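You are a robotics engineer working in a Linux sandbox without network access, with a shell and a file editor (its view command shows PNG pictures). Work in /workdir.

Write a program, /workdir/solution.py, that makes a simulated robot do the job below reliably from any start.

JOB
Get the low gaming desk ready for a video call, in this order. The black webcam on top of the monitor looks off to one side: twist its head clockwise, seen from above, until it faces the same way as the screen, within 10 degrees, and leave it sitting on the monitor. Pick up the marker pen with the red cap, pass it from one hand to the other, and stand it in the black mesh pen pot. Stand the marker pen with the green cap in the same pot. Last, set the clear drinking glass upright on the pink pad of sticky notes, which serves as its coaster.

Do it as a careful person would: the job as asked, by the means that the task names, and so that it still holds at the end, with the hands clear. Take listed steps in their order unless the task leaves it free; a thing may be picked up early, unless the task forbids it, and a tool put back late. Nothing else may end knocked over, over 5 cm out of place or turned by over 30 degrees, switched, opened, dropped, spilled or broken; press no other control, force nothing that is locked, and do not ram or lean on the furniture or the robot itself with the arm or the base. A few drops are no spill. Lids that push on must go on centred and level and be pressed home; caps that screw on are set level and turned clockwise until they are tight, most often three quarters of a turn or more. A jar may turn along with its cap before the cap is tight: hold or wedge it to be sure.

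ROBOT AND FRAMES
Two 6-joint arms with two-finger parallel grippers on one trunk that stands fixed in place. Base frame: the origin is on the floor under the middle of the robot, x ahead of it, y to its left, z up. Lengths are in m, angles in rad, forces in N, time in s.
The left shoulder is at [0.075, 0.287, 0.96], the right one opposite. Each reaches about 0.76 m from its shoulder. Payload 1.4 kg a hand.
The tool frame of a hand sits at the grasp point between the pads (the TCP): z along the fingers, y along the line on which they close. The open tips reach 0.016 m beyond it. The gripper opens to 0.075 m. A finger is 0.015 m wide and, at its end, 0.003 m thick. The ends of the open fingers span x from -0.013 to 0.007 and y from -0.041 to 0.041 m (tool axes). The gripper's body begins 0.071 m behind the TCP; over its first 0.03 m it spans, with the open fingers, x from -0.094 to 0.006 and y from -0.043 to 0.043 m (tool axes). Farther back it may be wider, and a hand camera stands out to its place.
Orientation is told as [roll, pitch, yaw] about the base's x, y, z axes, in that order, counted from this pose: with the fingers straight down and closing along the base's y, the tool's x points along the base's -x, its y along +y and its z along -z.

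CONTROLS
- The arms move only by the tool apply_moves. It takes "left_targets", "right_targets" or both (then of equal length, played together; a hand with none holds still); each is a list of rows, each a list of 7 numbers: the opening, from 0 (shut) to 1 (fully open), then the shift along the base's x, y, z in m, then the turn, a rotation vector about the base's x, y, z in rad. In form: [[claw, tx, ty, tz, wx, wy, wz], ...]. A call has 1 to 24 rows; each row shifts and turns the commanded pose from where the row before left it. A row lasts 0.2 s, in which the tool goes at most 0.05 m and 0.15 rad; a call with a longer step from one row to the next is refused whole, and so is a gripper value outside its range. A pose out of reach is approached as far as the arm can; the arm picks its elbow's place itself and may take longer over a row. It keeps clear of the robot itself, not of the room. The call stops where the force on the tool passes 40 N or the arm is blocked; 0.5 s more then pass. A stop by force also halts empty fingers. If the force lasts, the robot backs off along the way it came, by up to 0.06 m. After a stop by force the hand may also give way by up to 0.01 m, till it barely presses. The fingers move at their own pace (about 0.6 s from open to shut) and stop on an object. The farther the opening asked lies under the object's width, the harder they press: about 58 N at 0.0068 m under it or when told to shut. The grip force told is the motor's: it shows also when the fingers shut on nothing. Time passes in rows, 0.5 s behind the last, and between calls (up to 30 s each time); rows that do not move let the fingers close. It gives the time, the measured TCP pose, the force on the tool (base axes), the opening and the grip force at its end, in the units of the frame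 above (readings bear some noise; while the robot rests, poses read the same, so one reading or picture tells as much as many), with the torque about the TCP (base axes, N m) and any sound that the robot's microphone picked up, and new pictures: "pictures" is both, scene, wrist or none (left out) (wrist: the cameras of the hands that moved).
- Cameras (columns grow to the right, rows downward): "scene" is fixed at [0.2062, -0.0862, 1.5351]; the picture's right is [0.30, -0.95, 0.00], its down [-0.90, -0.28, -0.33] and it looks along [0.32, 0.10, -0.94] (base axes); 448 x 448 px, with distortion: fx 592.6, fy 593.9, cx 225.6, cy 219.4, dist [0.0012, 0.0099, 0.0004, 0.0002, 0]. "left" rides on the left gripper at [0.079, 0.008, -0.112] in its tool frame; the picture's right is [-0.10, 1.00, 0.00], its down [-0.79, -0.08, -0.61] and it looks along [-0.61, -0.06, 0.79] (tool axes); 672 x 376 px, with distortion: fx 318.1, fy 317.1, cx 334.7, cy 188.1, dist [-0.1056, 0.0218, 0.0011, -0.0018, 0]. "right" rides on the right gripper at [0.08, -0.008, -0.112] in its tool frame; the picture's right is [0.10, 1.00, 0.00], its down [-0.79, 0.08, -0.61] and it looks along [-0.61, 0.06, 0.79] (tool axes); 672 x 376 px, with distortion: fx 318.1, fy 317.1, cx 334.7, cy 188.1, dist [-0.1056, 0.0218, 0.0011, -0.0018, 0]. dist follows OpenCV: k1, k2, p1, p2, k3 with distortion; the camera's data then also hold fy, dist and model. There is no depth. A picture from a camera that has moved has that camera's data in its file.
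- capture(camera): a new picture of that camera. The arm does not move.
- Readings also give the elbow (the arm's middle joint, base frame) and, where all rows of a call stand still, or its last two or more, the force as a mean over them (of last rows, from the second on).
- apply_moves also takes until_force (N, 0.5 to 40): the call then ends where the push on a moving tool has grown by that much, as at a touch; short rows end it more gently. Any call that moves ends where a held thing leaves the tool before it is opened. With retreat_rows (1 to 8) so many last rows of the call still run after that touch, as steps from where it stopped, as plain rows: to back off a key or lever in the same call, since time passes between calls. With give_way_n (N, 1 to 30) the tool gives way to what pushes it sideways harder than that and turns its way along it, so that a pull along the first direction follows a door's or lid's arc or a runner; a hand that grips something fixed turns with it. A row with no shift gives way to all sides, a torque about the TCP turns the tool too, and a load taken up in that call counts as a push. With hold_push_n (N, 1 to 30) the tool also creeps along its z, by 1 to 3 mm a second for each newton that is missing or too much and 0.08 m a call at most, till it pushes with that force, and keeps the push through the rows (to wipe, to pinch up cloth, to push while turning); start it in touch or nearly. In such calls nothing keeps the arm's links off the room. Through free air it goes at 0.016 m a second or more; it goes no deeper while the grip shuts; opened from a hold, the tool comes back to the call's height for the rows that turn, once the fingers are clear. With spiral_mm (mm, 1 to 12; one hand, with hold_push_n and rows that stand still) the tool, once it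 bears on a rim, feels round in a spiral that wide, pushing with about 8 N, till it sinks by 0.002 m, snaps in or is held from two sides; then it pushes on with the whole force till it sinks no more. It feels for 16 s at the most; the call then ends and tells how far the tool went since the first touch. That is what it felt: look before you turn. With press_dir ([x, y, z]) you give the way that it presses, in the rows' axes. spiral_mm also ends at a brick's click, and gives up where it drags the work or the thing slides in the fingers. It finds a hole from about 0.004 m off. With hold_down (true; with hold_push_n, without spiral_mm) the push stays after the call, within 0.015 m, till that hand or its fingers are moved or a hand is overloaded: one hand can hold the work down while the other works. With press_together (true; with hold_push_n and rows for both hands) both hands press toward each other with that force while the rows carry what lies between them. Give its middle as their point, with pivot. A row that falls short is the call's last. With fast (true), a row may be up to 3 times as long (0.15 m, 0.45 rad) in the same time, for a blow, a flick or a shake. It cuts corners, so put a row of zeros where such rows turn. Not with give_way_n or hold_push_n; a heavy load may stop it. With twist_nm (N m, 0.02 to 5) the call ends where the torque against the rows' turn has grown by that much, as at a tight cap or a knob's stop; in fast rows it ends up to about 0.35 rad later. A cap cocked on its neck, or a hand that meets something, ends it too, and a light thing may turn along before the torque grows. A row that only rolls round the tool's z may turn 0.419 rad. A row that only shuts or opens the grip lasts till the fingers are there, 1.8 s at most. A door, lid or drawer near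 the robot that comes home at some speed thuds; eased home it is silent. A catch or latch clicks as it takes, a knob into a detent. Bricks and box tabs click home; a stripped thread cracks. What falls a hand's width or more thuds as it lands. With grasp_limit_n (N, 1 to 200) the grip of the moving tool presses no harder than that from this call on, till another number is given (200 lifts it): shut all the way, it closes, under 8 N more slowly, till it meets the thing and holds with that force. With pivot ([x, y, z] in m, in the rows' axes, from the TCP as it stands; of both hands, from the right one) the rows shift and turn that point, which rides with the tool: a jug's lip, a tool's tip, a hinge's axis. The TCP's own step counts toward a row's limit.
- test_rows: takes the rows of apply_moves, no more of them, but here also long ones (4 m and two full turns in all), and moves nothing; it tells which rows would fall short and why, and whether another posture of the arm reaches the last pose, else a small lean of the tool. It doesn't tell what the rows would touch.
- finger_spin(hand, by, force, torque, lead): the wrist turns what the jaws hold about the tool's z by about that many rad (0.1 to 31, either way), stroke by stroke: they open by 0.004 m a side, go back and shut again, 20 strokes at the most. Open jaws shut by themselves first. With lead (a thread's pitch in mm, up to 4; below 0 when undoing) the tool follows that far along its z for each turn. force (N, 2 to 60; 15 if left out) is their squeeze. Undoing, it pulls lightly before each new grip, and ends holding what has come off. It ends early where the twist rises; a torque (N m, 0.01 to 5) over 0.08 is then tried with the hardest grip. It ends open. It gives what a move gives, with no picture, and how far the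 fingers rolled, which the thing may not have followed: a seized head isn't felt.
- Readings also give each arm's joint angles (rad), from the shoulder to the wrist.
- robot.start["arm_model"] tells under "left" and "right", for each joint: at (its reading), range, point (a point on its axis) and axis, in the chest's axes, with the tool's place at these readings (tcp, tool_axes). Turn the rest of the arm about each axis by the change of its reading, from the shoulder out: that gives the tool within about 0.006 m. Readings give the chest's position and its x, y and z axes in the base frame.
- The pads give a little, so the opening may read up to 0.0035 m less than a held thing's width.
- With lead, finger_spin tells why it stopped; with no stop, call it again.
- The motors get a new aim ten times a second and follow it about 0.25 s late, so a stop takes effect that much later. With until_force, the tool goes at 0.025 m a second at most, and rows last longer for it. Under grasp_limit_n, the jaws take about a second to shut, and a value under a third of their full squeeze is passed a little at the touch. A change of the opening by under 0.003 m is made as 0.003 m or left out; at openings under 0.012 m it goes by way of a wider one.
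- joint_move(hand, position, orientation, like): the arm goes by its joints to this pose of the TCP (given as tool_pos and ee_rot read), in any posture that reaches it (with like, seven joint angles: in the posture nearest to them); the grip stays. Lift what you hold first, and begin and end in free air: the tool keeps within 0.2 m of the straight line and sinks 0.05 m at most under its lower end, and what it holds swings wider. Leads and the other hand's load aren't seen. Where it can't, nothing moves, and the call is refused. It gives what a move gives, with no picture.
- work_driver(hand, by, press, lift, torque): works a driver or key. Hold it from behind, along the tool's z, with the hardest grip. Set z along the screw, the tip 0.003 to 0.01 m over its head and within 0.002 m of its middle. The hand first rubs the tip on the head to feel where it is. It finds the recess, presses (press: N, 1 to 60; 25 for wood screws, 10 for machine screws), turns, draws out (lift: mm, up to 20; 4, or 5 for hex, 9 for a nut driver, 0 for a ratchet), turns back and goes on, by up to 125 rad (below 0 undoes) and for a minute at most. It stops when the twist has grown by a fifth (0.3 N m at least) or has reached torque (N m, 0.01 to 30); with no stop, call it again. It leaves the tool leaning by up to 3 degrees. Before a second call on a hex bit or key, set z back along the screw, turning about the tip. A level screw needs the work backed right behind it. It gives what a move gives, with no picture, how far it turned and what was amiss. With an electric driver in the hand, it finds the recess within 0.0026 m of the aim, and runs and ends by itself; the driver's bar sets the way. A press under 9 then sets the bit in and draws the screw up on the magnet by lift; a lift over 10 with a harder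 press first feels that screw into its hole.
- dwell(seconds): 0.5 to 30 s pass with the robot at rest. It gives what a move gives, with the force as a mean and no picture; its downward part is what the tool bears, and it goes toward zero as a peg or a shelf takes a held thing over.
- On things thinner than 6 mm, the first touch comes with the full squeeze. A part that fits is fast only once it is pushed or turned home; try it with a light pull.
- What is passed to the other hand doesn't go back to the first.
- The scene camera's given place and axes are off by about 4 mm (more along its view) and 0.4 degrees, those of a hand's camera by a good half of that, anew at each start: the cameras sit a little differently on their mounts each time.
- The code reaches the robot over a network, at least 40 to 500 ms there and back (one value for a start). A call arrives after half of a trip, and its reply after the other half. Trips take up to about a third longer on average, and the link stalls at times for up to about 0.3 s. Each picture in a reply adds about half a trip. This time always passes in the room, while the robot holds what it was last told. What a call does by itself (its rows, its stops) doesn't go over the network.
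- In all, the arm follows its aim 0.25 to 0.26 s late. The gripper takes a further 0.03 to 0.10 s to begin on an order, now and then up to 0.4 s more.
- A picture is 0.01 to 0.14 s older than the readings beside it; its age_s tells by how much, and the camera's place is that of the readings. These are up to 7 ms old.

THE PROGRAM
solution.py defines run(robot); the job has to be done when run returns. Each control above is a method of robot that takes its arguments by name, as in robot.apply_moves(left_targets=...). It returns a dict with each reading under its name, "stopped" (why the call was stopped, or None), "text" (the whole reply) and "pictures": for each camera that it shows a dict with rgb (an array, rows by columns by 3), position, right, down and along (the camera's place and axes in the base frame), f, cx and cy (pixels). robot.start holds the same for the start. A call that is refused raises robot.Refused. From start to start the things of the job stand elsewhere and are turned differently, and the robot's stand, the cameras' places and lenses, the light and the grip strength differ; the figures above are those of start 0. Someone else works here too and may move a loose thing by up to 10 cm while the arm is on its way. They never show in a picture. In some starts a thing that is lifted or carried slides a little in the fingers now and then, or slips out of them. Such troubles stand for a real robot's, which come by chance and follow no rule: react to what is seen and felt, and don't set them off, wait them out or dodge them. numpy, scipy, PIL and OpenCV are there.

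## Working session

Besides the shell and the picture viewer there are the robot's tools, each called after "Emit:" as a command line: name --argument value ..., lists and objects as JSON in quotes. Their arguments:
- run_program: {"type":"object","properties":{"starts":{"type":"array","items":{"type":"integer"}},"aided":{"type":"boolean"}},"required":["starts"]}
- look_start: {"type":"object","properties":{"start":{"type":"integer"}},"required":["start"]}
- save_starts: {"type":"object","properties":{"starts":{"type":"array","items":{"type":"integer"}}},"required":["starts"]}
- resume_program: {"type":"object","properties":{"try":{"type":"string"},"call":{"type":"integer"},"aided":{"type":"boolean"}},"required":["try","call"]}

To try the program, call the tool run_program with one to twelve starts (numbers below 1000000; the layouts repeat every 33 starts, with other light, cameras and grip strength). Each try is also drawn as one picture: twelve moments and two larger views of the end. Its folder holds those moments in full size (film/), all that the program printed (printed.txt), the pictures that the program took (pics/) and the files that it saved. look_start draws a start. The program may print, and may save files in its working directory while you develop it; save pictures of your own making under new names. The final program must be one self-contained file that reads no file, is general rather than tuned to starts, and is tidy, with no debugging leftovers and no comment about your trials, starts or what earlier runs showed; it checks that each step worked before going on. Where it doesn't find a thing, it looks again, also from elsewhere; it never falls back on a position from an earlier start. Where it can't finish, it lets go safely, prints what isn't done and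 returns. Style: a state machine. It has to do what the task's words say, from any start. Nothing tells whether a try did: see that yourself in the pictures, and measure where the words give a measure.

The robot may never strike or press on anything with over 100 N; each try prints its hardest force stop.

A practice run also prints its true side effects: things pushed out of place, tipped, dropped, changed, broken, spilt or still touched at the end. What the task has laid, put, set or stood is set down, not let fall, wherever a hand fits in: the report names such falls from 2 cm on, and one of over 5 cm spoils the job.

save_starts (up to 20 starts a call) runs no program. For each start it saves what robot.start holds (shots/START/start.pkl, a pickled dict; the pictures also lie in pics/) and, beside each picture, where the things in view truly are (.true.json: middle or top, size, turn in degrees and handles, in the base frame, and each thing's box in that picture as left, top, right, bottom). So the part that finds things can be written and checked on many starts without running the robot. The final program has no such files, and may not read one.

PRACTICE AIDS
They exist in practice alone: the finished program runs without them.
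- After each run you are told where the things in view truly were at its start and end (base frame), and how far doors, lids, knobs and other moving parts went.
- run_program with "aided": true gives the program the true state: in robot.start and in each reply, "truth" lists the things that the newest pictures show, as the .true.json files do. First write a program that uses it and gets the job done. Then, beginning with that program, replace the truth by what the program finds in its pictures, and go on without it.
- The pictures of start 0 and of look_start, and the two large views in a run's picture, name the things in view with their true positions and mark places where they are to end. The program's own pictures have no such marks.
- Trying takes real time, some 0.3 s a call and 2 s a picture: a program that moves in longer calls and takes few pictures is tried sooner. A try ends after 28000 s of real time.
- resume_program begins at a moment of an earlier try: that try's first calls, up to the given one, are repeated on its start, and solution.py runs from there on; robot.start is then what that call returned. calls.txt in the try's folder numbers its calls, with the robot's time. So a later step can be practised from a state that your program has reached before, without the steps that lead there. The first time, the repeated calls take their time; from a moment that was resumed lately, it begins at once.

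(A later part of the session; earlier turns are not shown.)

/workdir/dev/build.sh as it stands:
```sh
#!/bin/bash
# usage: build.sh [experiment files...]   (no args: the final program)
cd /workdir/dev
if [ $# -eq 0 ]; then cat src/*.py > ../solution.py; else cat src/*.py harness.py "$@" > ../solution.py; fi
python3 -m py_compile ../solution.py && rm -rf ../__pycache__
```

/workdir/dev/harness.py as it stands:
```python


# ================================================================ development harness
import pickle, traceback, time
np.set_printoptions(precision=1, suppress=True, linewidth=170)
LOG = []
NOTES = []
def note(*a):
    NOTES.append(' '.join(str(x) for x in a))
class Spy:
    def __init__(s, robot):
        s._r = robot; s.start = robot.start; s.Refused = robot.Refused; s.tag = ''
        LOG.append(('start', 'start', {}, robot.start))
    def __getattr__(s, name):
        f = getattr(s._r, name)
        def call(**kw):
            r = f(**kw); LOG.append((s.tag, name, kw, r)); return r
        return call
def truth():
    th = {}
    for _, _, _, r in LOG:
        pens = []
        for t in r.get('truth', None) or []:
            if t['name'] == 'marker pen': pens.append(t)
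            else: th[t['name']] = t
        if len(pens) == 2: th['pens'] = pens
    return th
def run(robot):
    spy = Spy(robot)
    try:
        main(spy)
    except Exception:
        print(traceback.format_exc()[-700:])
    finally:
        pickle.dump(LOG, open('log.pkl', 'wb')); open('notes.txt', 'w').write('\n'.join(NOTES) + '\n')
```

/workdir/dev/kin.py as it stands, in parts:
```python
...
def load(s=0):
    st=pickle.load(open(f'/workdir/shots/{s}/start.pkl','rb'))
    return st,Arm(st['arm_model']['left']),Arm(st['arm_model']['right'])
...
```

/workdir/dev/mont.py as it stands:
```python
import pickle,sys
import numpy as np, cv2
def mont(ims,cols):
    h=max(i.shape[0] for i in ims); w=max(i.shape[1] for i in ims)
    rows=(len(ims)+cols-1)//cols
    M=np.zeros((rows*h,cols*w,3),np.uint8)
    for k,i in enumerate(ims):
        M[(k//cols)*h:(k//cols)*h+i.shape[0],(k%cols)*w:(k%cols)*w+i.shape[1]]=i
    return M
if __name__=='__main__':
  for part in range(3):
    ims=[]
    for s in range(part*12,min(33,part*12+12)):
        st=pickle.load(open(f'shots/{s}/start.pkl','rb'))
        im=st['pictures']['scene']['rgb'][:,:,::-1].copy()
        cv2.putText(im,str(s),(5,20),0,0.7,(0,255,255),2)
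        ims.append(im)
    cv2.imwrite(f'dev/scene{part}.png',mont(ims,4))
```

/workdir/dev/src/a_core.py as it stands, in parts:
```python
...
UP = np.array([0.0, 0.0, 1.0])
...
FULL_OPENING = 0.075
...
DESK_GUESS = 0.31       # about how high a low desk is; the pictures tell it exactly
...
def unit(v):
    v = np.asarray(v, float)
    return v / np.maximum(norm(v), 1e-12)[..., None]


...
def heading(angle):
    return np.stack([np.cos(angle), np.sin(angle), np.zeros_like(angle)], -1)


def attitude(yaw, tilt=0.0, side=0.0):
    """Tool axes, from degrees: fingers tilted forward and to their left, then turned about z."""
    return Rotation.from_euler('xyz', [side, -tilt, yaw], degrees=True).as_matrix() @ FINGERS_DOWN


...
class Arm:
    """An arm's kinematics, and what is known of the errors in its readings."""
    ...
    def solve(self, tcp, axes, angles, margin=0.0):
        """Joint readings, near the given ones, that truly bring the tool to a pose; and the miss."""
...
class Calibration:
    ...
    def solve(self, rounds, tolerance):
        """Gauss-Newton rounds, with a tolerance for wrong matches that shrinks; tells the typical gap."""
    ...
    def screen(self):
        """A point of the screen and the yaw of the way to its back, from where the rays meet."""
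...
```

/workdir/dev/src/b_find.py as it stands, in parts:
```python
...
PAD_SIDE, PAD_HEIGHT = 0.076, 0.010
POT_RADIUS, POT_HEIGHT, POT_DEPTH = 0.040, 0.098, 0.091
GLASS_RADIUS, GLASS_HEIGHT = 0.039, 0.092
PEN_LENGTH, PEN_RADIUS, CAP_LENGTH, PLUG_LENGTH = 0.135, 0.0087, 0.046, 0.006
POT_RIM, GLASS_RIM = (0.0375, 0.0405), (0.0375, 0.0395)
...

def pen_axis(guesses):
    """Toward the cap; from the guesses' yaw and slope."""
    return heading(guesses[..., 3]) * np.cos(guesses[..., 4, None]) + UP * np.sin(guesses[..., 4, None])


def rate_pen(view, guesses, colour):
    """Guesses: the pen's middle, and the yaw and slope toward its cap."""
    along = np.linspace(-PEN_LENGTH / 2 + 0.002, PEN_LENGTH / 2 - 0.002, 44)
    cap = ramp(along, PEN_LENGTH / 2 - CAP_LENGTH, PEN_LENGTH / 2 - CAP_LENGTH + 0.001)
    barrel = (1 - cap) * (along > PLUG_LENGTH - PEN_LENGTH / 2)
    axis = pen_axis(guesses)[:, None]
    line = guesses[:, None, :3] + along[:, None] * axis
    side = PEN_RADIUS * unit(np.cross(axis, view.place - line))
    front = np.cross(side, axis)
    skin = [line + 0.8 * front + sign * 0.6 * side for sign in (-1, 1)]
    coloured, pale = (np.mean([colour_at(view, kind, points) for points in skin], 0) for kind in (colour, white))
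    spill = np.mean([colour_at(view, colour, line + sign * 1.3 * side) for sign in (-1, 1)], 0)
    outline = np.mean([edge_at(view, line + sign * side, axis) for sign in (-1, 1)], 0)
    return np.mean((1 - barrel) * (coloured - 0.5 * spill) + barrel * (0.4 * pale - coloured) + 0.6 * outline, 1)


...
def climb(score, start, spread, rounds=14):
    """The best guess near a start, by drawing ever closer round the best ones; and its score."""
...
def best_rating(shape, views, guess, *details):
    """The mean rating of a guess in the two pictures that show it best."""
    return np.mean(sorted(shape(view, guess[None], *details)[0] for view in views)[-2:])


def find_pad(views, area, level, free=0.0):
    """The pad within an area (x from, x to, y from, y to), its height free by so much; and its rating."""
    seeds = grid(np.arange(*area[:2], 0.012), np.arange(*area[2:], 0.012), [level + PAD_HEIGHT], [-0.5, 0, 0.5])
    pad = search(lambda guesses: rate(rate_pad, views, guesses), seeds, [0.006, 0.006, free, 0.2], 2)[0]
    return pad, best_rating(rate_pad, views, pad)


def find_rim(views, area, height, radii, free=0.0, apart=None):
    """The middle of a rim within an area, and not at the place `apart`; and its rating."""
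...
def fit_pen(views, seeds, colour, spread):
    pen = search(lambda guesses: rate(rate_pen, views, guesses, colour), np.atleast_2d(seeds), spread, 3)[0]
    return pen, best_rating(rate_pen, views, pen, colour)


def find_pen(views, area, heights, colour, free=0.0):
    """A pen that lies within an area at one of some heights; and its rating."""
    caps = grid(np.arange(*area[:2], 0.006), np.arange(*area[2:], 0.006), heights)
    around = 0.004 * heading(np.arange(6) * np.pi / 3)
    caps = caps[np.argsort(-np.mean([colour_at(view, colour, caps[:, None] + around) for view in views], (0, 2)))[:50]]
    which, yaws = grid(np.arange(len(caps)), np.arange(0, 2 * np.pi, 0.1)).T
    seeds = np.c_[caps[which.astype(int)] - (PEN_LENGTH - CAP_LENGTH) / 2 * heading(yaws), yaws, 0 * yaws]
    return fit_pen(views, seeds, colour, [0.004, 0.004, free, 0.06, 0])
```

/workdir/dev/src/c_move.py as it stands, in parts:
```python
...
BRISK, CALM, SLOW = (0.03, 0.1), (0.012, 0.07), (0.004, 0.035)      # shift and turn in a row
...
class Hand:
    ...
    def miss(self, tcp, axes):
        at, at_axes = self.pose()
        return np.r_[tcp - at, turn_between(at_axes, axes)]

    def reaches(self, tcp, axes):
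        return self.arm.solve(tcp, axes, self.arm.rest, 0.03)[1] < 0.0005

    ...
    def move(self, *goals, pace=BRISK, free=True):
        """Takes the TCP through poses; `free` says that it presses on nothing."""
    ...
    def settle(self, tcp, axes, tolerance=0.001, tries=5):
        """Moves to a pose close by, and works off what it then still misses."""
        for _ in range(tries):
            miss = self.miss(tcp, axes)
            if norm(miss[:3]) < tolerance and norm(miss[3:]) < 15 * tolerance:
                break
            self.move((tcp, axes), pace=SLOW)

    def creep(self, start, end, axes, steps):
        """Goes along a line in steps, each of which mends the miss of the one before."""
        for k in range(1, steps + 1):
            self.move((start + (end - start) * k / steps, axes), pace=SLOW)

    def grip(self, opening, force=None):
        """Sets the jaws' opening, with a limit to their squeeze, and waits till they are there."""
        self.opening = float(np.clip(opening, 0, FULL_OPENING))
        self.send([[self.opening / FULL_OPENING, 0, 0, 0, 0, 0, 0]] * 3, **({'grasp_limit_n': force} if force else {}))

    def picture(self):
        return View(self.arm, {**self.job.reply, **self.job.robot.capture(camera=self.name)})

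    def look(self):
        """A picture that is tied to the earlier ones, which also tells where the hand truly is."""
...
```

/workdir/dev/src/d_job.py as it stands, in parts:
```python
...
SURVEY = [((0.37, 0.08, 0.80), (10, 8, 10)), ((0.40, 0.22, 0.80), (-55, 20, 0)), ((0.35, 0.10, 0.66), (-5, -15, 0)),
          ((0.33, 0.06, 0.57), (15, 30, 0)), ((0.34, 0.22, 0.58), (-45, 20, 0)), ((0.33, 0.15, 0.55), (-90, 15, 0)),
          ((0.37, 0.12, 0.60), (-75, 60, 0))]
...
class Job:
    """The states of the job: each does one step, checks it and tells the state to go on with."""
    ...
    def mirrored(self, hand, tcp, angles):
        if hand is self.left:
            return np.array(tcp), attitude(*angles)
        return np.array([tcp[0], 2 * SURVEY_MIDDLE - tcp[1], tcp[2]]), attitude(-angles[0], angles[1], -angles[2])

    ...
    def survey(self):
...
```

View /workdir/start0/pics/000_scene.png

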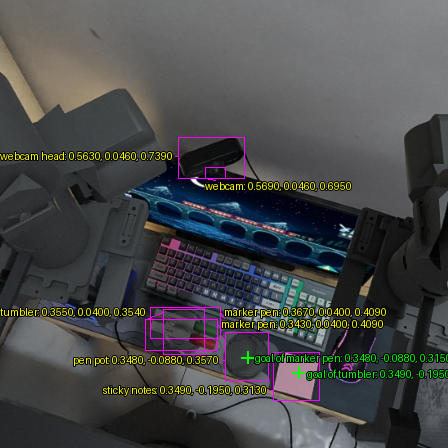

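```bash
cd /workdir; ls runs | tail -30; cat runs/009*/notes.txt; cat start0/pics/000_scene.true.json 2>/dev/null | head -50; ls shots/0 shots/0/pics; cat dev/t7.py
```

```text
002_start1
004_start0
005_start13
005_start2
005_start20
005_start22
005_start27
005_start4
005_start5
005_start8
006_start2
006_start4
007_start13
007_start2
007_start22
007_start5
008_start2
008_start22
009_start2
009_start22
screen [585.3  10.2 507.6] 1.1575778639032048
head [606.7 101.1 735.9] 38.6 0.6 [0.69, 0.51]
hold (46, -3)
head [606.4 101.5 737. ] 40.3 0.47 [0.66, 0.49, 0.11, 0.62]
crept l [605.4 100.7 741.1] w 64.7 g 0.1 F [-9.9, 3.0, 3.4] miss [-0.5 -0.5 -0.   0.2  0.1 -0.2] [613, 96, 739] now 40.0 [619, 96, 695] yaw -90.0 tilt 3
at l [605.4 100.7 741.1] w 64.7 g 0.1 F [-9.9, 3.0, 3.4] miss [-0.5 -0.5 -0.   0.2  0.1 -0.2] [613, 96, 739] now 40.0 [619, 96, 695] yaw -90.0 tilt 3
grip l [605.9 100.5 740.9] w 27.3 g 8.7 F [-4.0, 0.4, 1.9] [612, 95, 740] now 39.7 [620, 96, 696] yaw -90.0 tilt 2
turn l [606.6 101.9 740. ] w 26.7 g 10.8 F [-11.1, 2.1, 5.1] miss [-2.  -1.3  1.   0.4 -0.2 -0.2] [611, 93, 741] now 28.0 [620, 96, 697] yaw -90.0 tilt 4
turn l [605.8  99.9 740.6] w 27.0 g 11.3 F [-12.1, 1.7, 4.2] miss [-1.3  1.2  0.4  0.6 -0.3 -0.3] [610, 92, 741] now 15.4 [620, 96, 697] yaw -91.0 tilt 5
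turn l [605.7 100.3 741.5] w 27.0 g 10.7 F [3.7, -1.3, 0.1] miss [-1.3  1.2 -0.5  0.7  0.3 -0.3] [609, 92, 741] now 2.3 [620, 96, 698] yaw -91.0 tilt 6
open l [602.3 101.4 732.5] w 75.1 g 0.1 F [0.4, 0.2, 0.6] [612, 95, 739] now 1.9 [619, 95, 695] yaw -90.0 tilt 3
out l [602.1 115.7 796.4] w 75.1 g 0.1 F [6.9, -1.8, -1.6] [612, 95, 739] now 1.9 [619, 95, 695] yaw -90.0 tilt 3
screen [536.8  22.7 516.3] 1.197680419876453
head [557.6  53.7 735.9] 38.0 0.62 [0.62, 0.63]
hold (40, 2)
head [559.4  53.5 734. ] 38.3 0.47 [0.59, 0.63, 0.42, 0.24]
crept l [559.7  52.5 738.3] w 65.0 g 0.0 F [-4.6, 3.2, 2.2] miss [-1.8 -0.3 -0.4  0.1  0.2 -0.2] [563, 46, 739] now 40.0 [569, 46, 695] yaw -90.0 tilt 3
at l [557.6  51.9 738.4] w 65.0 g 0.0 F [2.5, -0.5, -1.2] miss [ 0.3  0.3 -0.4  0.1  0.1  0.1] [563, 46, 739] now 40.0 [569, 46, 695] yaw -90.0 tilt 3
grip l [558.6  51.5 738.9] w 26.9 g 10.6 F [-0.1, 0.7, 0.7] [563, 45, 740] now 39.7 [570, 46, 695] yaw -90.0 tilt 2
turn l [559.3  53.9 737.1] w 26.9 g 10.8 F [-6.5, 1.9, 2.7] miss [-1.6 -1.4  0.8  0.4 -0.1 -0.6] [563, 45, 739] now 27.5 [570, 45, 695] yaw -90.0 tilt 2
turn l [559.2  54.  738.5] w 26.9 g 10.4 F [-6.3, 2.4, 2.9] miss [-1.7 -1.1 -0.6  0.4 -0.2 -0.6] [562, 45, 740] now 15.6 [569, 46, 695] yaw -91.0 tilt 2
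turn l [558.4  54.7 737.9] w 26.9 g 11.2 F [-8.3, 1.5, 3.1] miss [-1.  -1.3  0.   0.4 -0.1 -0.7] [562, 45, 739] now 2.9 [569, 45, 695] yaw -91.0 tilt 2
open l [557.4  54.  732.2] w 74.9 g 0.1 F [-2.2, 0.1, 1.1] [562, 45, 739] now 2.8 [569, 45, 695] yaw -91.0 tilt 2
out l [557.   67.5 793.6] w 74.9 g 0.1 F [2.7, -1.5, -2.3] [562, 45, 739] now 2.8 [569, 45, 695] yaw -91.0 tilt 2
shots/0:
pics
start.pkl

shots/0/pics:
000_left.json
000_left.png
000_left.true.json
000_right.json
000_right.png
000_right.true.json
000_scene.json
000_scene.png
000_scene.true.json
exec(open('lib.py').read())
D=pickle.load(open('v007.pkl','rb'))
for k,(V,th,scr,yaw) in D.items():
    for v in V.values(): v.maps={}
    G=np.array(th['tumbler']['centre']);P=np.array(th['pen pot']['centre'])+[0,0,0.049];N=np.array(th['sticky notes']['centre'])+[0,0,.005]
    vs=[V[h+i] for h in'lr' for i in'356']; area=(scr[0]-0.29,scr[0]-0.06,scr[1]-0.36,scr[1]+0.25); t=time.time()
    pad,s=find_pad(vs,area,0.31,0.008); o=[k,'pad',(pad[:3]-N)*1000,round(s,2),round(time.time()-t,1)]
    pot,s=find_rim(vs,area,pad[2]-PAD_HEIGHT+POT_HEIGHT,POT_RIM,0.003); o+=['pot',(pot-P)*1000,round(s,2),round(time.time()-t,1)]
    lv=pot[2]-POT_HEIGHT
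    g,s=find_rim(vs,area,lv+GLASS_HEIGHT,GLASS_RIM,0.001,pot); o+=['glass',(g-G-[0,0,.046])*1000,round(s,2),round(time.time()-t,1)]
    for col,dx in((red,-.012),(green,.012)):
        p,s=find_pen(vs,area,lv+np.array([.009,.037,.101]),col,0.003); o+=['pen',(p[:3]-G-[dx,0,.055])*1000,round(np.degrees(p[3])),round(s,2)]
    print(*o,round(time.time()-t,1))
```

```bash
cd /workdir/dev; python3 - <<'E'
exec(open('lib.py').read())
from mont import mont
D=pickle.load(open('v007.pkl','rb'))
V,th,scr,yaw=D[22]
ims=[]
for k in ['l3','l5','l6','r3','r5','r6']:
    im=(255*(V[k].rgb[:,:,::-1]/255.)**0.7).astype(np.uint8).copy(); cv2.putText(im,k,(5,15),0,0.5,(0,255,255),1); ims.append(im)
cv2.imwrite('a.png',mont(ims,2))
for n,t in th.items(): print(n,t)
E
cat ../shots/0/pics/000_scene.true.json | head -c 2500
```

```text
{"time_s": 0.0, "things": [{"name": "webcam head", "centre": [0.563, 0.046, 0.739], "handles": [[0.563, 0.045, 0.745]], "moves": "turns", "axis": [0.05, -0.01, 1.0], "pivot": [0.561, 0.045, 0.72], "now": 40.0, "shut_open": [-60.0, 60.0], "box": [178, 137, 244, 178]}, {"name": "marker pen", "centre": [0.343, 0.04, 0.409], "size": [0.135, 0.02, 0.018], "yaw": -90.0, "tilt": 0, "foot_top_z": [0.4, 0.418], "box": [145, 319, 217, 350]}, {"name": "pen pot", "centre": [0.348, -0.088, 0.357], "size": [0.08, 0.08, 0.098], "yaw": -175.0, "tilt": 0, "foot_top_z": [0.308, 0.406], "box": [225, 332, 268, 380]}, {"name": "marker pen", "centre": [0.367, 0.04, 0.409], "size": [0.135, 0.02, 0.018], "yaw": -90.0, "tilt": 0, "foot_top_z": [0.4, 0.418], "box": [150, 307, 220, 338]}, {"name": "tumbler", "centre": [0.355, 0.04, 0.354], "size": [0.08, 0.078, 0.092], "yaw": -90.0, "tilt": 0, "foot_top_z": [0.308, 0.4], "box": [163, 309, 204, 354]}, {"name": "sticky notes", "centre": [0.349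, -0.195, 0.313], "size": [0.076, 0.076, 0.01], "yaw": 93.0, "tilt": 0, "foot_top_z": [0.308, 0.318], "box": [273, 352, 319, 400]}, {"name": "webcam", "centre": [0.569, 0.046, 0.695], "size": [0.04, 0.044, 0.05], "yaw": -90.0, "tilt": 3, "foot_top_z": [0.668, 0.721], "box": [205, 167, 225, 178]}]}Traceback (most recent call last):
  File "<stdin>", line 4, in <module>
KeyError: 22
```

View /workdir/dev/a.png

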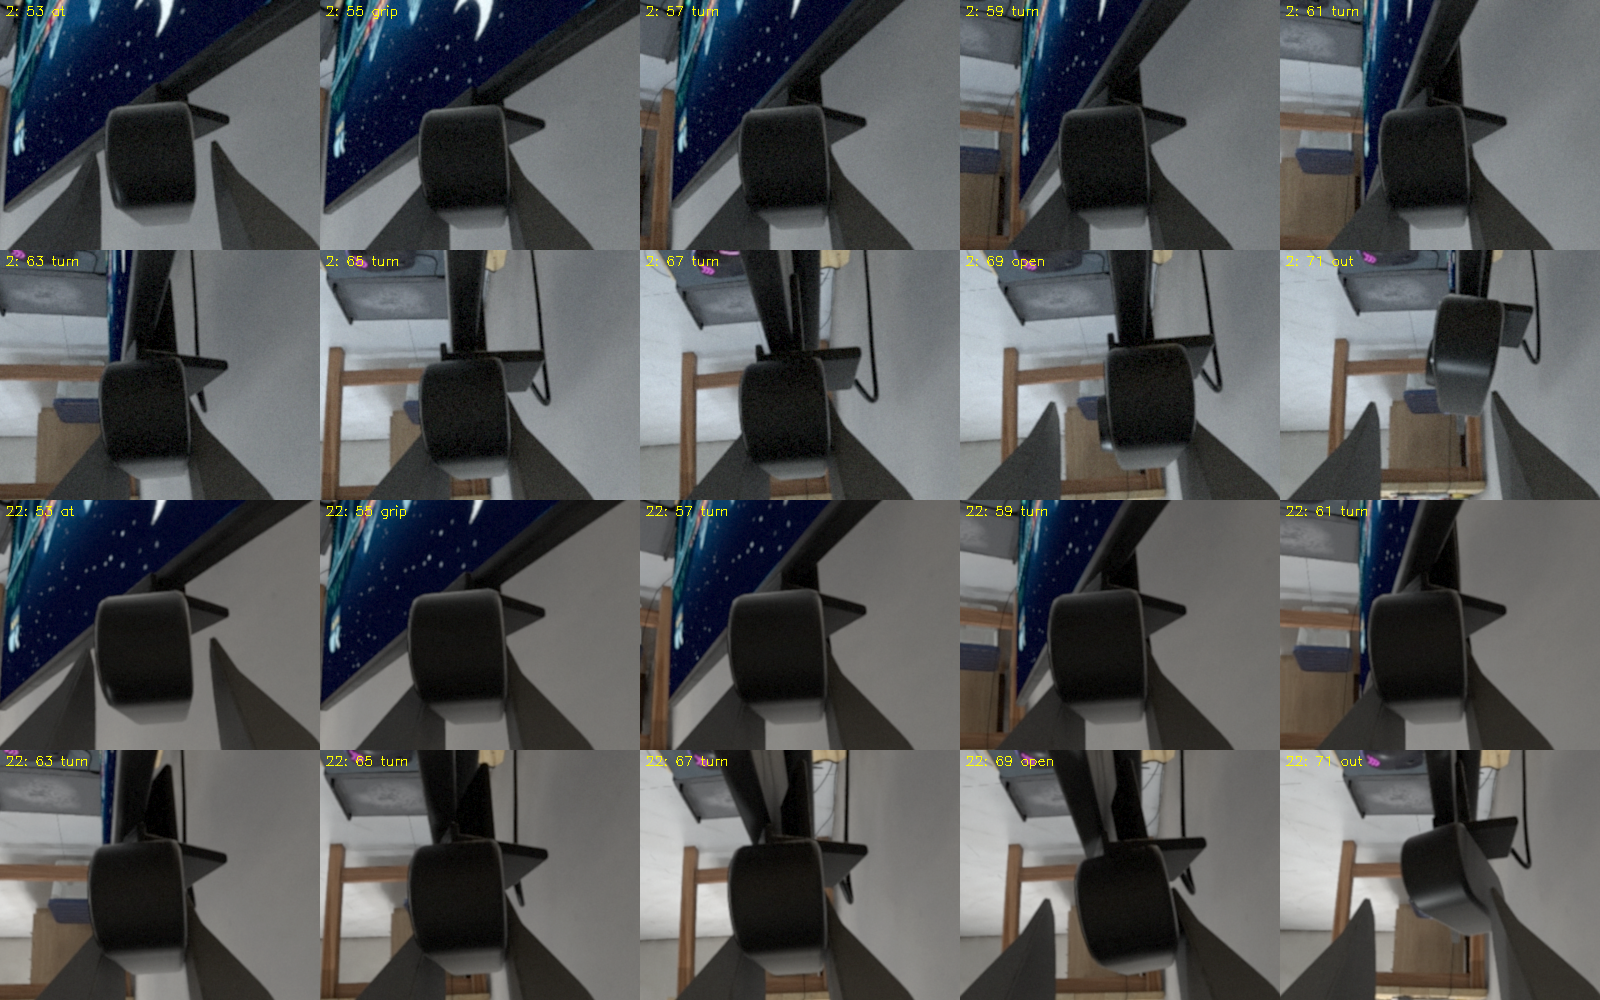

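```bash
cd /workdir/dev; python3 - <<'E'
exec(open('lib.py').read())
from mont import mont
D=pickle.load(open('v007.pkl','rb'))
print(list(D))
V,th,scr,yaw=D[list(D)[3]]
ims=[]
for k in ['l3','l5','l6','r3','r5','r6']:
    im=(255*(V[k].rgb[:,:,::-1]/255.)**0.7).astype(np.uint8).copy(); cv2.putText(im,k,(5,15),0,0.5,(0,255,255),1); ims.append(im)
cv2.imwrite('a.png',mont(ims,2))
E
```

```text
['4', '13', '2', '22', '5']
```

View /workdir/dev/a.png

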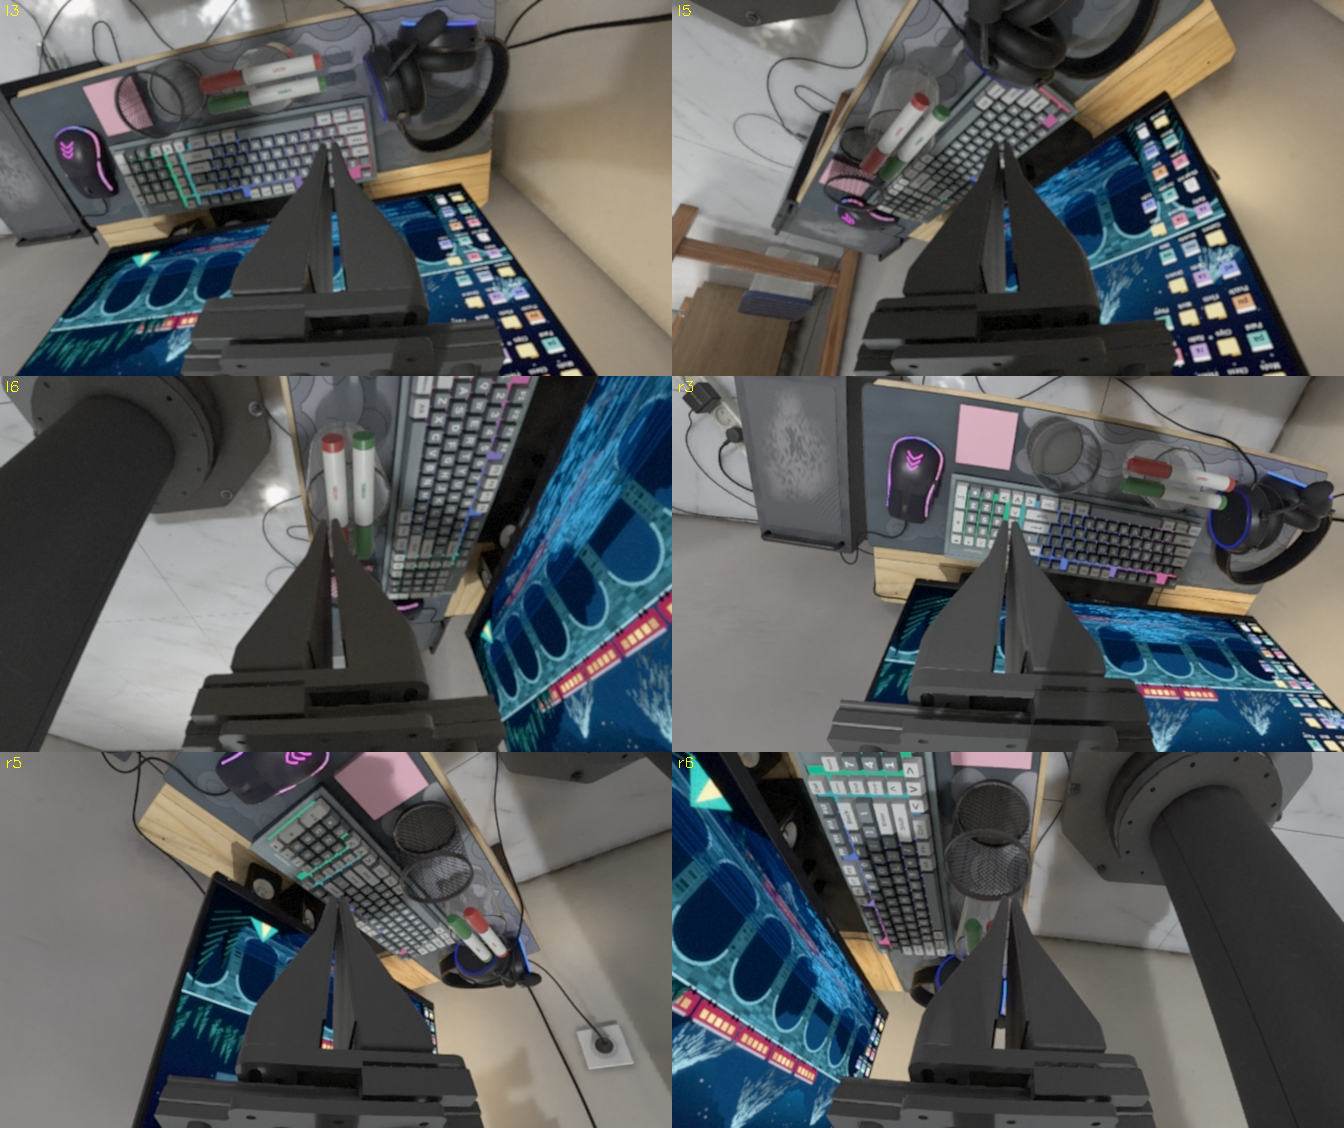

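```bash
cd /workdir/dev; cat > r4.py <<'E'
exec(open('lib.py').read())
st=pickle.load(open('/workdir/shots/0/start.pkl','rb'))
A={h:Arm(h,st) for h in('left','right')}
def ok(h,p,R,m=0.03): return A[h].solve(np.array(p),R,A[h].rest,m)[1]<0.0005
E
cat > r5.py <<'E'
exec(open('r4.py').read())
print(A['right'].stops.round(2))
# glass pinch, right hand on the side at azimuth yaw-90
for G in [(0.355,0.04),(0.305,0.09),(0.355,0.09),(0.405,0.09),(0.405,0.045),(0.38,0.045)]:
    print('G',G)
    for yaw in (-30,-15,0,15,30,45,60):
        n=heading(np.radians(yaw-90.))
        print('  yaw',yaw,[t for t in range(0,75,5) if ok('right',np.r_[G,0.394]+0.038*n,attitude(yaw,t))])
E
python3 r5.py
```

```text
[[-2.6 -1.5  0.  -1.5  0.  -2.1]
 [ 3.   2.1  3.   1.5  3.1  2.1]]
G (0.355, 0.04)
  yaw -30 [20, 25]
  yaw -15 [20, 25, 30, 35, 40, 45]
  yaw 0 [20, 25, 30, 35, 40, 45]
  yaw 15 [20, 25, 30, 35, 40, 45]
  yaw 30 [20, 25, 30, 35, 40, 45]
  yaw 45 [25, 30, 35, 40]
  yaw 60 [30, 35, 40]
G (0.305, 0.09)
  yaw -30 []
  yaw -15 []
  yaw 0 [25, 30, 35, 40]
  yaw 15 [25, 30, 35, 40, 45]
  yaw 30 [25, 30, 35, 40, 45]
  yaw 45 [25, 30, 35, 40]
  yaw 60 [30, 35, 40]
G (0.355, 0.09)
  yaw -30 []
  yaw -15 []
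  yaw 0 []
  yaw 15 []
  yaw 30 []
  yaw 45 []
  yaw 60 []
G (0.405, 0.09)
  yaw -30 []
  yaw -15 []
  yaw 0 []
  yaw 15 []
  yaw 30 []
  yaw 45 []
  yaw 60 []
G (0.405, 0.045)
  yaw -30 []
  yaw -15 []
  yaw 0 []
  yaw 15 []
  yaw 30 []
  yaw 45 []
  yaw 60 []
G (0.38, 0.045)
  yaw -30 []
  yaw -15 []
  yaw 0 [30, 35, 40]
  yaw 15 [30, 35, 40]
  yaw 30 [30, 35, 40]
  yaw 45 []
  yaw 60 []
```

```bash
cd /workdir/dev; cat > r5.py <<'E'
exec(open('r4.py').read())
a=A['right']; print((a.points*1000).round(), a.rest_tcp*1000)
for low in (0.35,0.2,0.05):
  a.low[2]=low
  for G in [(0.355,0.09),(0.405,0.09),(0.395,0.05)]:
    res=[]
    for yaw in range(-30,121,10):
      for sg in (-90.,90.):
        n=heading(np.radians(yaw+sg))
        for t in range(15,60,5):
            q,m=a.solve(np.r_[G,0.396]+0.038*n,attitude(yaw,t),a.rest,0.03)
            res.append((round(m*1000,1),yaw,sg,t,q.round(2).tolist()))
    res.sort(); print(low,G,res[0],sum(r[0]<0.5 for r in res))
E
python3 r5.py
```

```text
[[  60. -300.  919.]
 [  79. -294.  960.]
 [ 138. -278. 1217.]
 [ 379. -208. 1196.]
 [ 417. -197. 1122.]
 [ 380. -208. 1086.]] [ 336.  -208.2  955.1]
0.35 (0.355, 0.09) (np.float64(2.0), 20, -90.0, 35, [0.92, 2.03, 0.84, -0.27, 1.88, 0.49]) 0
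0.35 (0.405, 0.09) (np.float64(16.8), 80, 90.0, 40, [0.84, 2.03, 0.82, -0.34, 1.25, -0.45]) 0
0.35 (0.395, 0.05) (np.float64(0.0), 10, -90.0, 35, [0.82, 2.03, 0.85, -0.25, 1.92, 0.55]) 3
0.2 (0.355, 0.09) (np.float64(2.0), 20, -90.0, 35, [0.92, 2.03, 0.84, -0.27, 1.88, 0.49]) 0
0.2 (0.405, 0.09) (np.float64(16.8), 80, 90.0, 40, [0.84, 2.03, 0.82, -0.34, 1.25, -0.45]) 0
0.2 (0.395, 0.05) (np.float64(0.0), 10, -90.0, 35, [0.82, 2.03, 0.85, -0.25, 1.92, 0.55]) 3
0.05 (0.355, 0.09) (np.float64(2.0), 20, -90.0, 35, [0.92, 2.03, 0.84, -0.27, 1.88, 0.49]) 0
0.05 (0.405, 0.09) (np.float64(16.8), 80, 90.0, 40, [0.84, 2.03, 0.82, -0.34, 1.25, -0.45]) 0
0.05 (0.395, 0.05) (np.float64(0.0), 10, -90.0, 35, [0.82, 2.03, 0.85, -0.25, 1.92, 0.55]) 3
```

```bash
cd /workdir/dev; cat > r6.py <<'E'
exec(open('r4.py').read())
import json
for s in range(33):
    th={}
    for f in glob.glob(f'/workdir/shots/{s}/pics/*.true.json'):
        for t in json.load(open(f))['things']: th.setdefault(t['name'],t)
    c=lambda n:(np.array(th[n]['centre'][:2])*1000).round().astype(int).tolist() if n in th else None
    if c('tumbler') and c('tumbler')[1]>80: print(s,c('tumbler'),c('pen pot'),c('sticky notes'))
for h,G,sg in (('right',(0.355,0.09),-90),('right',(0.405,0.09),-90),('left',(0.405,0.09),90),('left',(0.305,-0.01),90)):
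  a=A[h]
  for z in (0.396,0.402):
    res=[]
    for yaw in range(-120,121,10):
      for sg in (-90.,90.):
        n=heading(np.radians(yaw+sg))
        for t in range(25,50,5):
          for side in (5*np.sign(sg),-5*np.sign(sg)):
            q,m=a.solve(np.r_[G,z]+0.038*n,attitude(yaw,t,side),a.rest,0.0)
            res.append((round(float(m*1000),1),round(float(q[1]),3),yaw,sg,t,float(side)))
    res.sort(); print(h,G,z,res[:2])
print(a.stops)
E
python3 r6.py
```

```text
2 [405, 90] [395, -37] [405, -145]
5 [355, 90] [341, -35] [355, -145]
6 [405, 90] [388, -33] [405, -145]
7 [305, 90] [290, -43] [305, -145]
9 [305, 90] [302, -50] [305, -145]
10 [355, 90] [352, -50] [355, -145]
14 [305, 90] [302, -50] [305, -145]
15 [355, 90] [352, -50] [355, -145]
18 [355, 90] [352, -50] [355, -145]
21 [355, 90] [352, -50] [355, -145]
24 [355, 90] [352, -50] [355, -145]
right (0.355, 0.09) 0.396 [(0.0, 2.02, 10, -90.0, 35, 5.0), (0.0, 2.021, 100, 90.0, 35, -5.0)]
right (0.355, 0.09) 0.402 [(0.0, 1.987, 10, -90.0, 35, 5.0), (0.0, 1.988, 100, 90.0, 35, -5.0)]
right (0.405, 0.09) 0.396 [(9.6, 2.059, 10, -90.0, 40, 5.0), (9.6, 2.059, 90, 90.0, 40, -5.0)]
right (0.405, 0.09) 0.402 [(4.6, 2.059, 10, -90.0, 40, 5.0), (4.7, 2.059, 90, 90.0, 40, -5.0)]
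left (0.405, 0.09) 0.396 [(0.0, 1.867, -100, -90.0, 25, 5.0), (0.0, 1.867, 30, 90.0, 25, -5.0)]
left (0.405, 0.09) 0.402 [(0.0, 1.842, -100, -90.0, 25, 5.0), (0.0, 1.842, 30, 90.0, 25, -5.0)]
left (0.305, -0.01) 0.396 [(0.0, 1.86, -120, -90.0, 25, 5.0), (0.0, 1.86, 20, 90.0, 25, -5.0)]
left (0.305, -0.01) 0.402 [(0.0, 1.835, -120, -90.0, 25, 5.0), (0.0, 1.835, 20, 90.0, 25, -5.0)]
[[-2.6 -1.5  0.  -1.5  0.  -2.1]
 [ 3.   2.1  3.1  1.5  3.1  2.1]]
```

```bash
cd /workdir/dev; python3 - <<'E'
import re
s=open('src/b_find.py').read()
a=s.index('def pen_axis'); b=s.index('def rate_pen')
s=s[:a]+s[b:]
s=s.replace('''"""Guesses: the pen's middle, and the yaw and slope toward its cap."""''','''"""Guesses: the pen's middle, and the direction toward its cap."""''')
s=s.replace("axis = pen_axis(guesses)[:, None]","axis = unit(guesses[:, None, 3:])")
s=s.replace('''    return pen, best_rating(rate_pen, views, pen, colour)''','''    return np.r_[pen[:3], unit(pen[3:])], best_rating(rate_pen, views, pen, colour)''')
s=s.replace("* heading(yaws), yaws, 0 * yaws]","* heading(yaws), heading(yaws)]")
s=s.replace("[0.004, 0.004, free, 0.06, 0])","[0.004, 0.004, free, 0.06, 0.06, 0])")
open('src/b_find.py','w').write(s)
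E
cat > x3.py <<'E'
def find_things(self):
    views = [view for i, view in enumerate(self.views) if i % len(SURVEY) in (2, 4, 5)]
    x, y = self.screen[:2]
    self.area = (x - 0.29, x - 0.06, y - 0.36, y + 0.25)
    self.pad, s1 = find_pad(views, self.area, DESK_GUESS, 0.008)
    self.pot, s2 = find_rim(views, self.area, self.pad[2] - PAD_HEIGHT + POT_HEIGHT, POT_RIM, 0.003)
    self.level = self.pot[2] - POT_HEIGHT
    note('pad', self.pad[:3] * 1000, round(s1, 2), 'pot', self.pot * 1000, round(s2, 2))
    self.pens = {}
    for c in (red, green):
        self.pens[c], s = find_pen(views, self.area, self.level + np.array([.009, .037, .101]), c, 0.003)
        note(c.__name__, self.pens[c] * 1000, round(s, 2))
    self.glass = np.r_[(self.pens[red][:2] + self.pens[green][:2]) / 2, self.level + GLASS_HEIGHT]

def pen_grip(self, pen, away):
    axes = attitude(np.degrees(np.arctan2(pen[4], pen[3])), 25)
    return pen[:3] - 0.005 * pen[3:] + 0.007 * UP + away, axes

def pick_pen(self, c):
    left = self.left; R = self.robot
    pen = self.pens[c]
    away = 0.002 * unit(pen[:3] - self.pens[green][:3]) * [1, 1, 0] if c is red else np.zeros(3)
    tcp, axes = pen_grip(self, pen, away)
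    left.opening = 0.024 if c is red else 0.034
    views = []
    if left.pose()[0][2] > 0.7: left.move(self.mirrored(left, (0.35, 0.22, 0.66), (-30, 20, 0)))
    for back in (0.13, 0.07, 0.035):
        left.move((tcp - back * axes[:, 2], axes), pace=BRISK if back > 0.1 else SLOW)
        R.tag = 'near'; views.append(left.look()); R.tag = ''
        pen, s = fit_pen(views[-2:], pen, c, [0.002, 0.002, 0, 0.02, 0.02, 0])
        note('near', pen * 1000, round(s, 2), left.arm.slack * 1000)
        tcp, axes = pen_grip(self, pen, away)
    left.settle(tcp - 0.03 * axes[:, 2], axes, 0.0006)
    self.mark('over', 'left', (tcp - 0.03 * axes[:, 2], axes))
    left.creep(tcp - 0.03 * axes[:, 2], tcp, axes, 3)
    self.mark('at', 'left', (tcp, axes))
    left.grip(0, 30)
    self.mark('grip', 'left')
    at, ax = left.pose()
    self.hold = np.r_[(pen[:3] - at) @ ax * [1, 0, 1], np.arctan2(pen[3:] @ ax[:, 0], pen[3:] @ ax[:, 2])]
    left.move((at + 0.05 * UP, axes), pace=SLOW)
    self.mark('up', 'left')

def held(holds, pose):
    a = holds[..., 3]
    return np.concatenate([pose[0] + holds[..., :3] @ pose[1].T, np.stack([np.sin(a), 0 * a, np.cos(a)], -1) @ pose[1].T], -1)

def fit_hold(self, sights, c):
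    h, s = climb(lambda q: np.mean([rate_pen(v, held(q, p), c) for v, p in sights], 0), self.hold, [0.004, 0.002, 0.004, 0.06])
    note('hold', self.hold * [1e3, 1e3, 1e3, 57.3], '->', h * [1e3, 1e3, 1e3, 57.3], [round(float(rate_pen(v, held(h[None], p), c)[0]), 2) for v, p in sights])
    self.hold = h

def pass_pen(self, c):
    left, right, R = self.left, self.right, self.robot
    place = np.array([self.screen[0] - 0.17, self.glass[1] - 0.03, self.level + 0.235])
    left.move((place, attitude(-90, 70)), pace=CALM)
    R.tag = 'show'; sights = [(left.picture(), left.pose())]; R.tag = ''
    right.opening = 0.04
    if right.pose()[0][2] > 0.7: right.move(self.mirrored(right, (0.35, 0.22, 0.66), (-30, 20, 0)))
    def take():
        pen = held(self.hold, left.pose())
        tilt = np.degrees(np.arccos(pen[5])) + 25
        return pen[:3] + (PEN_LENGTH / 2 - 0.02) * pen[3:], attitude(np.degrees(np.arctan2(-pen[4], -pen[3])), tilt)
    tcp, axes = take()
    for pose in ((tcp + [-0.05, -0.08, 0.04], attitude(50, 45)), (tcp - 0.07 * axes[:, 2] + 0.02 * UP, axes)):
        note('reach', right.reaches(*pose))
        right.move(pose)
        R.tag = 'show'; sights.append((right.look(), left.pose())); R.tag = ''
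    fit_hold(self, sights, c)
    tcp, axes = take()
    right.creep(tcp - 0.05 * axes[:, 2], tcp, axes, 2)
    right.settle(tcp, axes)
    self.mark('take', 'right', (tcp, axes))
    right.grip(0, 30)
    self.mark('taken', 'right')
    pen = held(self.hold, left.pose()); at, ax = right.pose()
    self.hold = np.r_[(pen[:3] - at) @ ax * [1, 0, 1], np.arctan2(pen[3:] @ ax[:, 0], pen[3:] @ ax[:, 2])]
    left.grip(0.05)
    at, ax = left.pose()
    left.move((at - 0.05 * ax[:, 2], ax), pace=CALM)
    self.mark('left_out', 'left')

def stand_pen(self, c):
    left, right, R = self.left, self.right, self.robot
    left.opening = FULL_OPENING
    left.move((np.r_[self.glass[:2] + [0, 0.08], 0.60], attitude(-90, 30)))
    yaw = 0.0 if c is red else 25.0
    side = 0.012 if c is red else -0.012
    def pose(lift):
        lean = np.radians(18); f = heading(np.radians(yaw)); l = np.cross(UP, f)
        axis = np.cos(lean) * UP - np.sin(lean) * f
        foot = self.pot - (POT_DEPTH - 0.002 - lift) * UP + 0.015 * f + side * l
        axes = attitude(yaw, np.degrees(lean + (self.hold[3] % (2 * np.pi)) - np.pi))
        return foot + PEN_LENGTH / 2 * axis - axes @ (self.hold[:3] * [1, 0, 1]), axes
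    note('reach', right.reaches(*pose(0.12)), right.reaches(*pose(0)))
    right.move(pose(0.135), pace=CALM)
    R.tag = 'hover'; sights = [(left.look(), right.pose()), (right.picture(), right.pose())]; R.tag = ''
    fit_hold(self, sights, c)
    p = self.pot
    pot, s = find_rim([sights[0][0]], (p[0] - 0.11, p[0] + 0.11, p[1] - 0.11, p[1] + 0.11), p[2], POT_RIM)
    note('pot', pot * 1000, round(s, 2))
    right.move(pose(0.11), pace=SLOW); right.settle(*pose(0.11), 0.002)
    right.move(pose(0.02), pace=CALM)
    right.move(pose(0), pace=SLOW)
    self.mark('in', 'right', pose(0))
    self.mark('inL', 'left')
    right.grip(0.032)
    self.mark('let', 'right')
    at, ax = right.pose()
    right.move((at - 0.05 * ax[:, 2], ax), (at - 0.05 * ax[:, 2] + 0.06 * UP, attitude(yaw, 15)), pace=CALM)
    self.mark('out', 'right')
    self.mark('outL', 'left')
    right.move(self.mirrored(right, (0.35, 0.15, 0.62), (-40, 25, 0)))

def main(robot):
    j = Job(robot); j.survey(); find_things(j)
    for c in (red, green):
        pick_pen(j, c); pass_pen(j, c); stand_pen(j, c)
    for h, ps in ((j.left, [((0.33, 0.15, 0.55), (-90, 15, 0)), ((0.35, 0.10, 0.66), (-5, -15, 0)), ((0.34, 0.22, 0.66), (-45, 20, 0))]),):
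        for p in ps:
            h.move(j.mirrored(h, *p)); robot.tag = 'glass'; h.look(); robot.tag = ''
    for d, a in (((-0.02, -0.10, 0.16), (60, 20)), ((-0.04, -0.04, 0.14), (10, 15)), ((-0.04, -0.04, 0.08), (10, 33, 5))):
        j.right.move((j.glass + d, attitude(*a))); robot.tag = 'glass'; j.right.look(); robot.tag = ''
E
cat > dbg.py <<'E'
def short(t):
    return f"{t['name'][:3]}{(np.array(t['centre'])*1000).round().astype(int).tolist()}".replace(' ', '') + (f" now {t['now']}" if 'now' in t else f" y{t['yaw']:.0f} t{t['tilt']}")
NAMES = ['marker pen']
def mark(self, tag, n='left', goal=None, camera=None):
    self.robot.tag = tag
    r = self.robot.capture(camera=camera or n)
    h = getattr(self, n)
    o = [tag, n[0], (h.pose()[0] * 1000).round(1), 'w', round(h.width * 1000, 1), 'g', self.reply[n + '_gripper_force']]
    if goal is not None: o += ['miss', h.miss(*goal) * [1e3, 1e3, 1e3, 57, 57, 57]]
    o += [short(t) for t in r.get('truth') or [] if t['name'] in NAMES]
    o += [l for l in self.reply['text'].split('\n') if 'sound' in l]
    note(*o); self.robot.tag = ''
Job.mark = mark
E
./build.sh dbg.py x3.py
```

```text
(no output)
```

Emit:
run_program --starts '[22]' --aided true

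```text
start 22: the program ran to its end; ended at 254 s after 150 calls; force stops 0; side effects: none; picture: runs/010_start22/film.png
truly, at the start (base frame, m): webcam head middle [0.563, 0.046, 0.739], turned to 40.0 degrees (shut -60.0, open 60.0); marker pen middle [0.343, 0.04, 0.409], turned -90.0 degrees; pen pot middle [0.352, -0.1, 0.357], turned -90.0 degrees; marker pen middle [0.367, 0.04, 0.409], turned -90.0 degrees; tumbler middle [0.355, 0.04, 0.354], turned -90.0 degrees; sticky notes middle [0.355, -0.195, 0.313], turned -90.0 degrees; webcam middle [0.569, 0.046, 0.695], turned -90.0 degrees; extension lead plug middle [0.309, 0.486, 0.76], turned -6.0 degrees
truly, at the end (base frame, m): webcam head middle [0.563, 0.046, 0.739], turned to 40.0 degrees (shut -60.0, open 60.0); marker pen middle [0.345, -0.094, 0.374], turned -167.0 degrees; pen pot middle [0.352, -0.1, 0.357], turned -90.0 degrees; marker pen middle [0.35, -0.112, 0.375], turned -163.0 degrees; tumbler middle [0.355, 0.04, 0.354], turned -90.0 degrees; sticky notes middle [0.355, -0.195, 0.313], turned -90.0 degrees; space key middle [0.431, 0.025, 0.332], slid to -0.0 (shut 0.0, open 0.004); second alt key middle [0.43, -0.045, 0.332], slid to -0.0 (shut 0.0, open 0.004); letter m key middle [0.449, -0.01, 0.333], slid to -0.0 (shut 0.0, open 0.004); letter n key middle [0.45, 0.008, 0.333], slid to -0.0 (shut 0.0, open 0.004); function key middle [0.43, -0.068, 0.332], slid to -0.0 (shut 0.0, open 0.004); comma key middle [0.449, -0.029, 0.333], slid to -0.0 (shut 0.0, open 0.004); letter b key middle [0.45, 0.027, 0.333], slid to -0.0 (shut 0.0, open 0.004); full stop key middle [0.449, -0.047, 0.333], slid to -0.0 (shut 0.0, open 0.004); letter v key middle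 [0.45, 0.045, 0.333], slid to -0.0 (shut 0.0, open 0.004); desk mat top [0.355, -0.185, 0.309], turned -90.0 degrees
truly, parts that move: webcam head turns from -60 (shut) to 60 (open) degrees: 40 at the start, 40 to 40 on the way, 40 at the end; monitor screen turns from -4 (shut) to 15 (open) degrees: -0 at the start, -0 to -0 on the way, -0 at the end; keypad zero key slides from 0 (shut) to 4 (open) mm: -0 at the start, -0 to -0 on the way, -0 at the end; forward arrow key slides from 0 (shut) to 4 (open) mm: -0 at the start, -0 to -0 on the way, -0 at the end; decimal key slides from 0 (shut) to 4 (open) mm: -0 at the start, -0 to -0 on the way, -0 at the end; down arrow key slides from 0 (shut) to 4 (open) mm: -0 at the start, -0 to -0 on the way, -0 at the end; back arrow key slides from 0 (shut) to 4 (open) mm: -0 at the start, -0 to -0 on the way, -0 at the end; keypad one key slides from 0 (shut) to 4 (open) mm: -0 at the start, -0 to -0 on the way, -0 at the end
```

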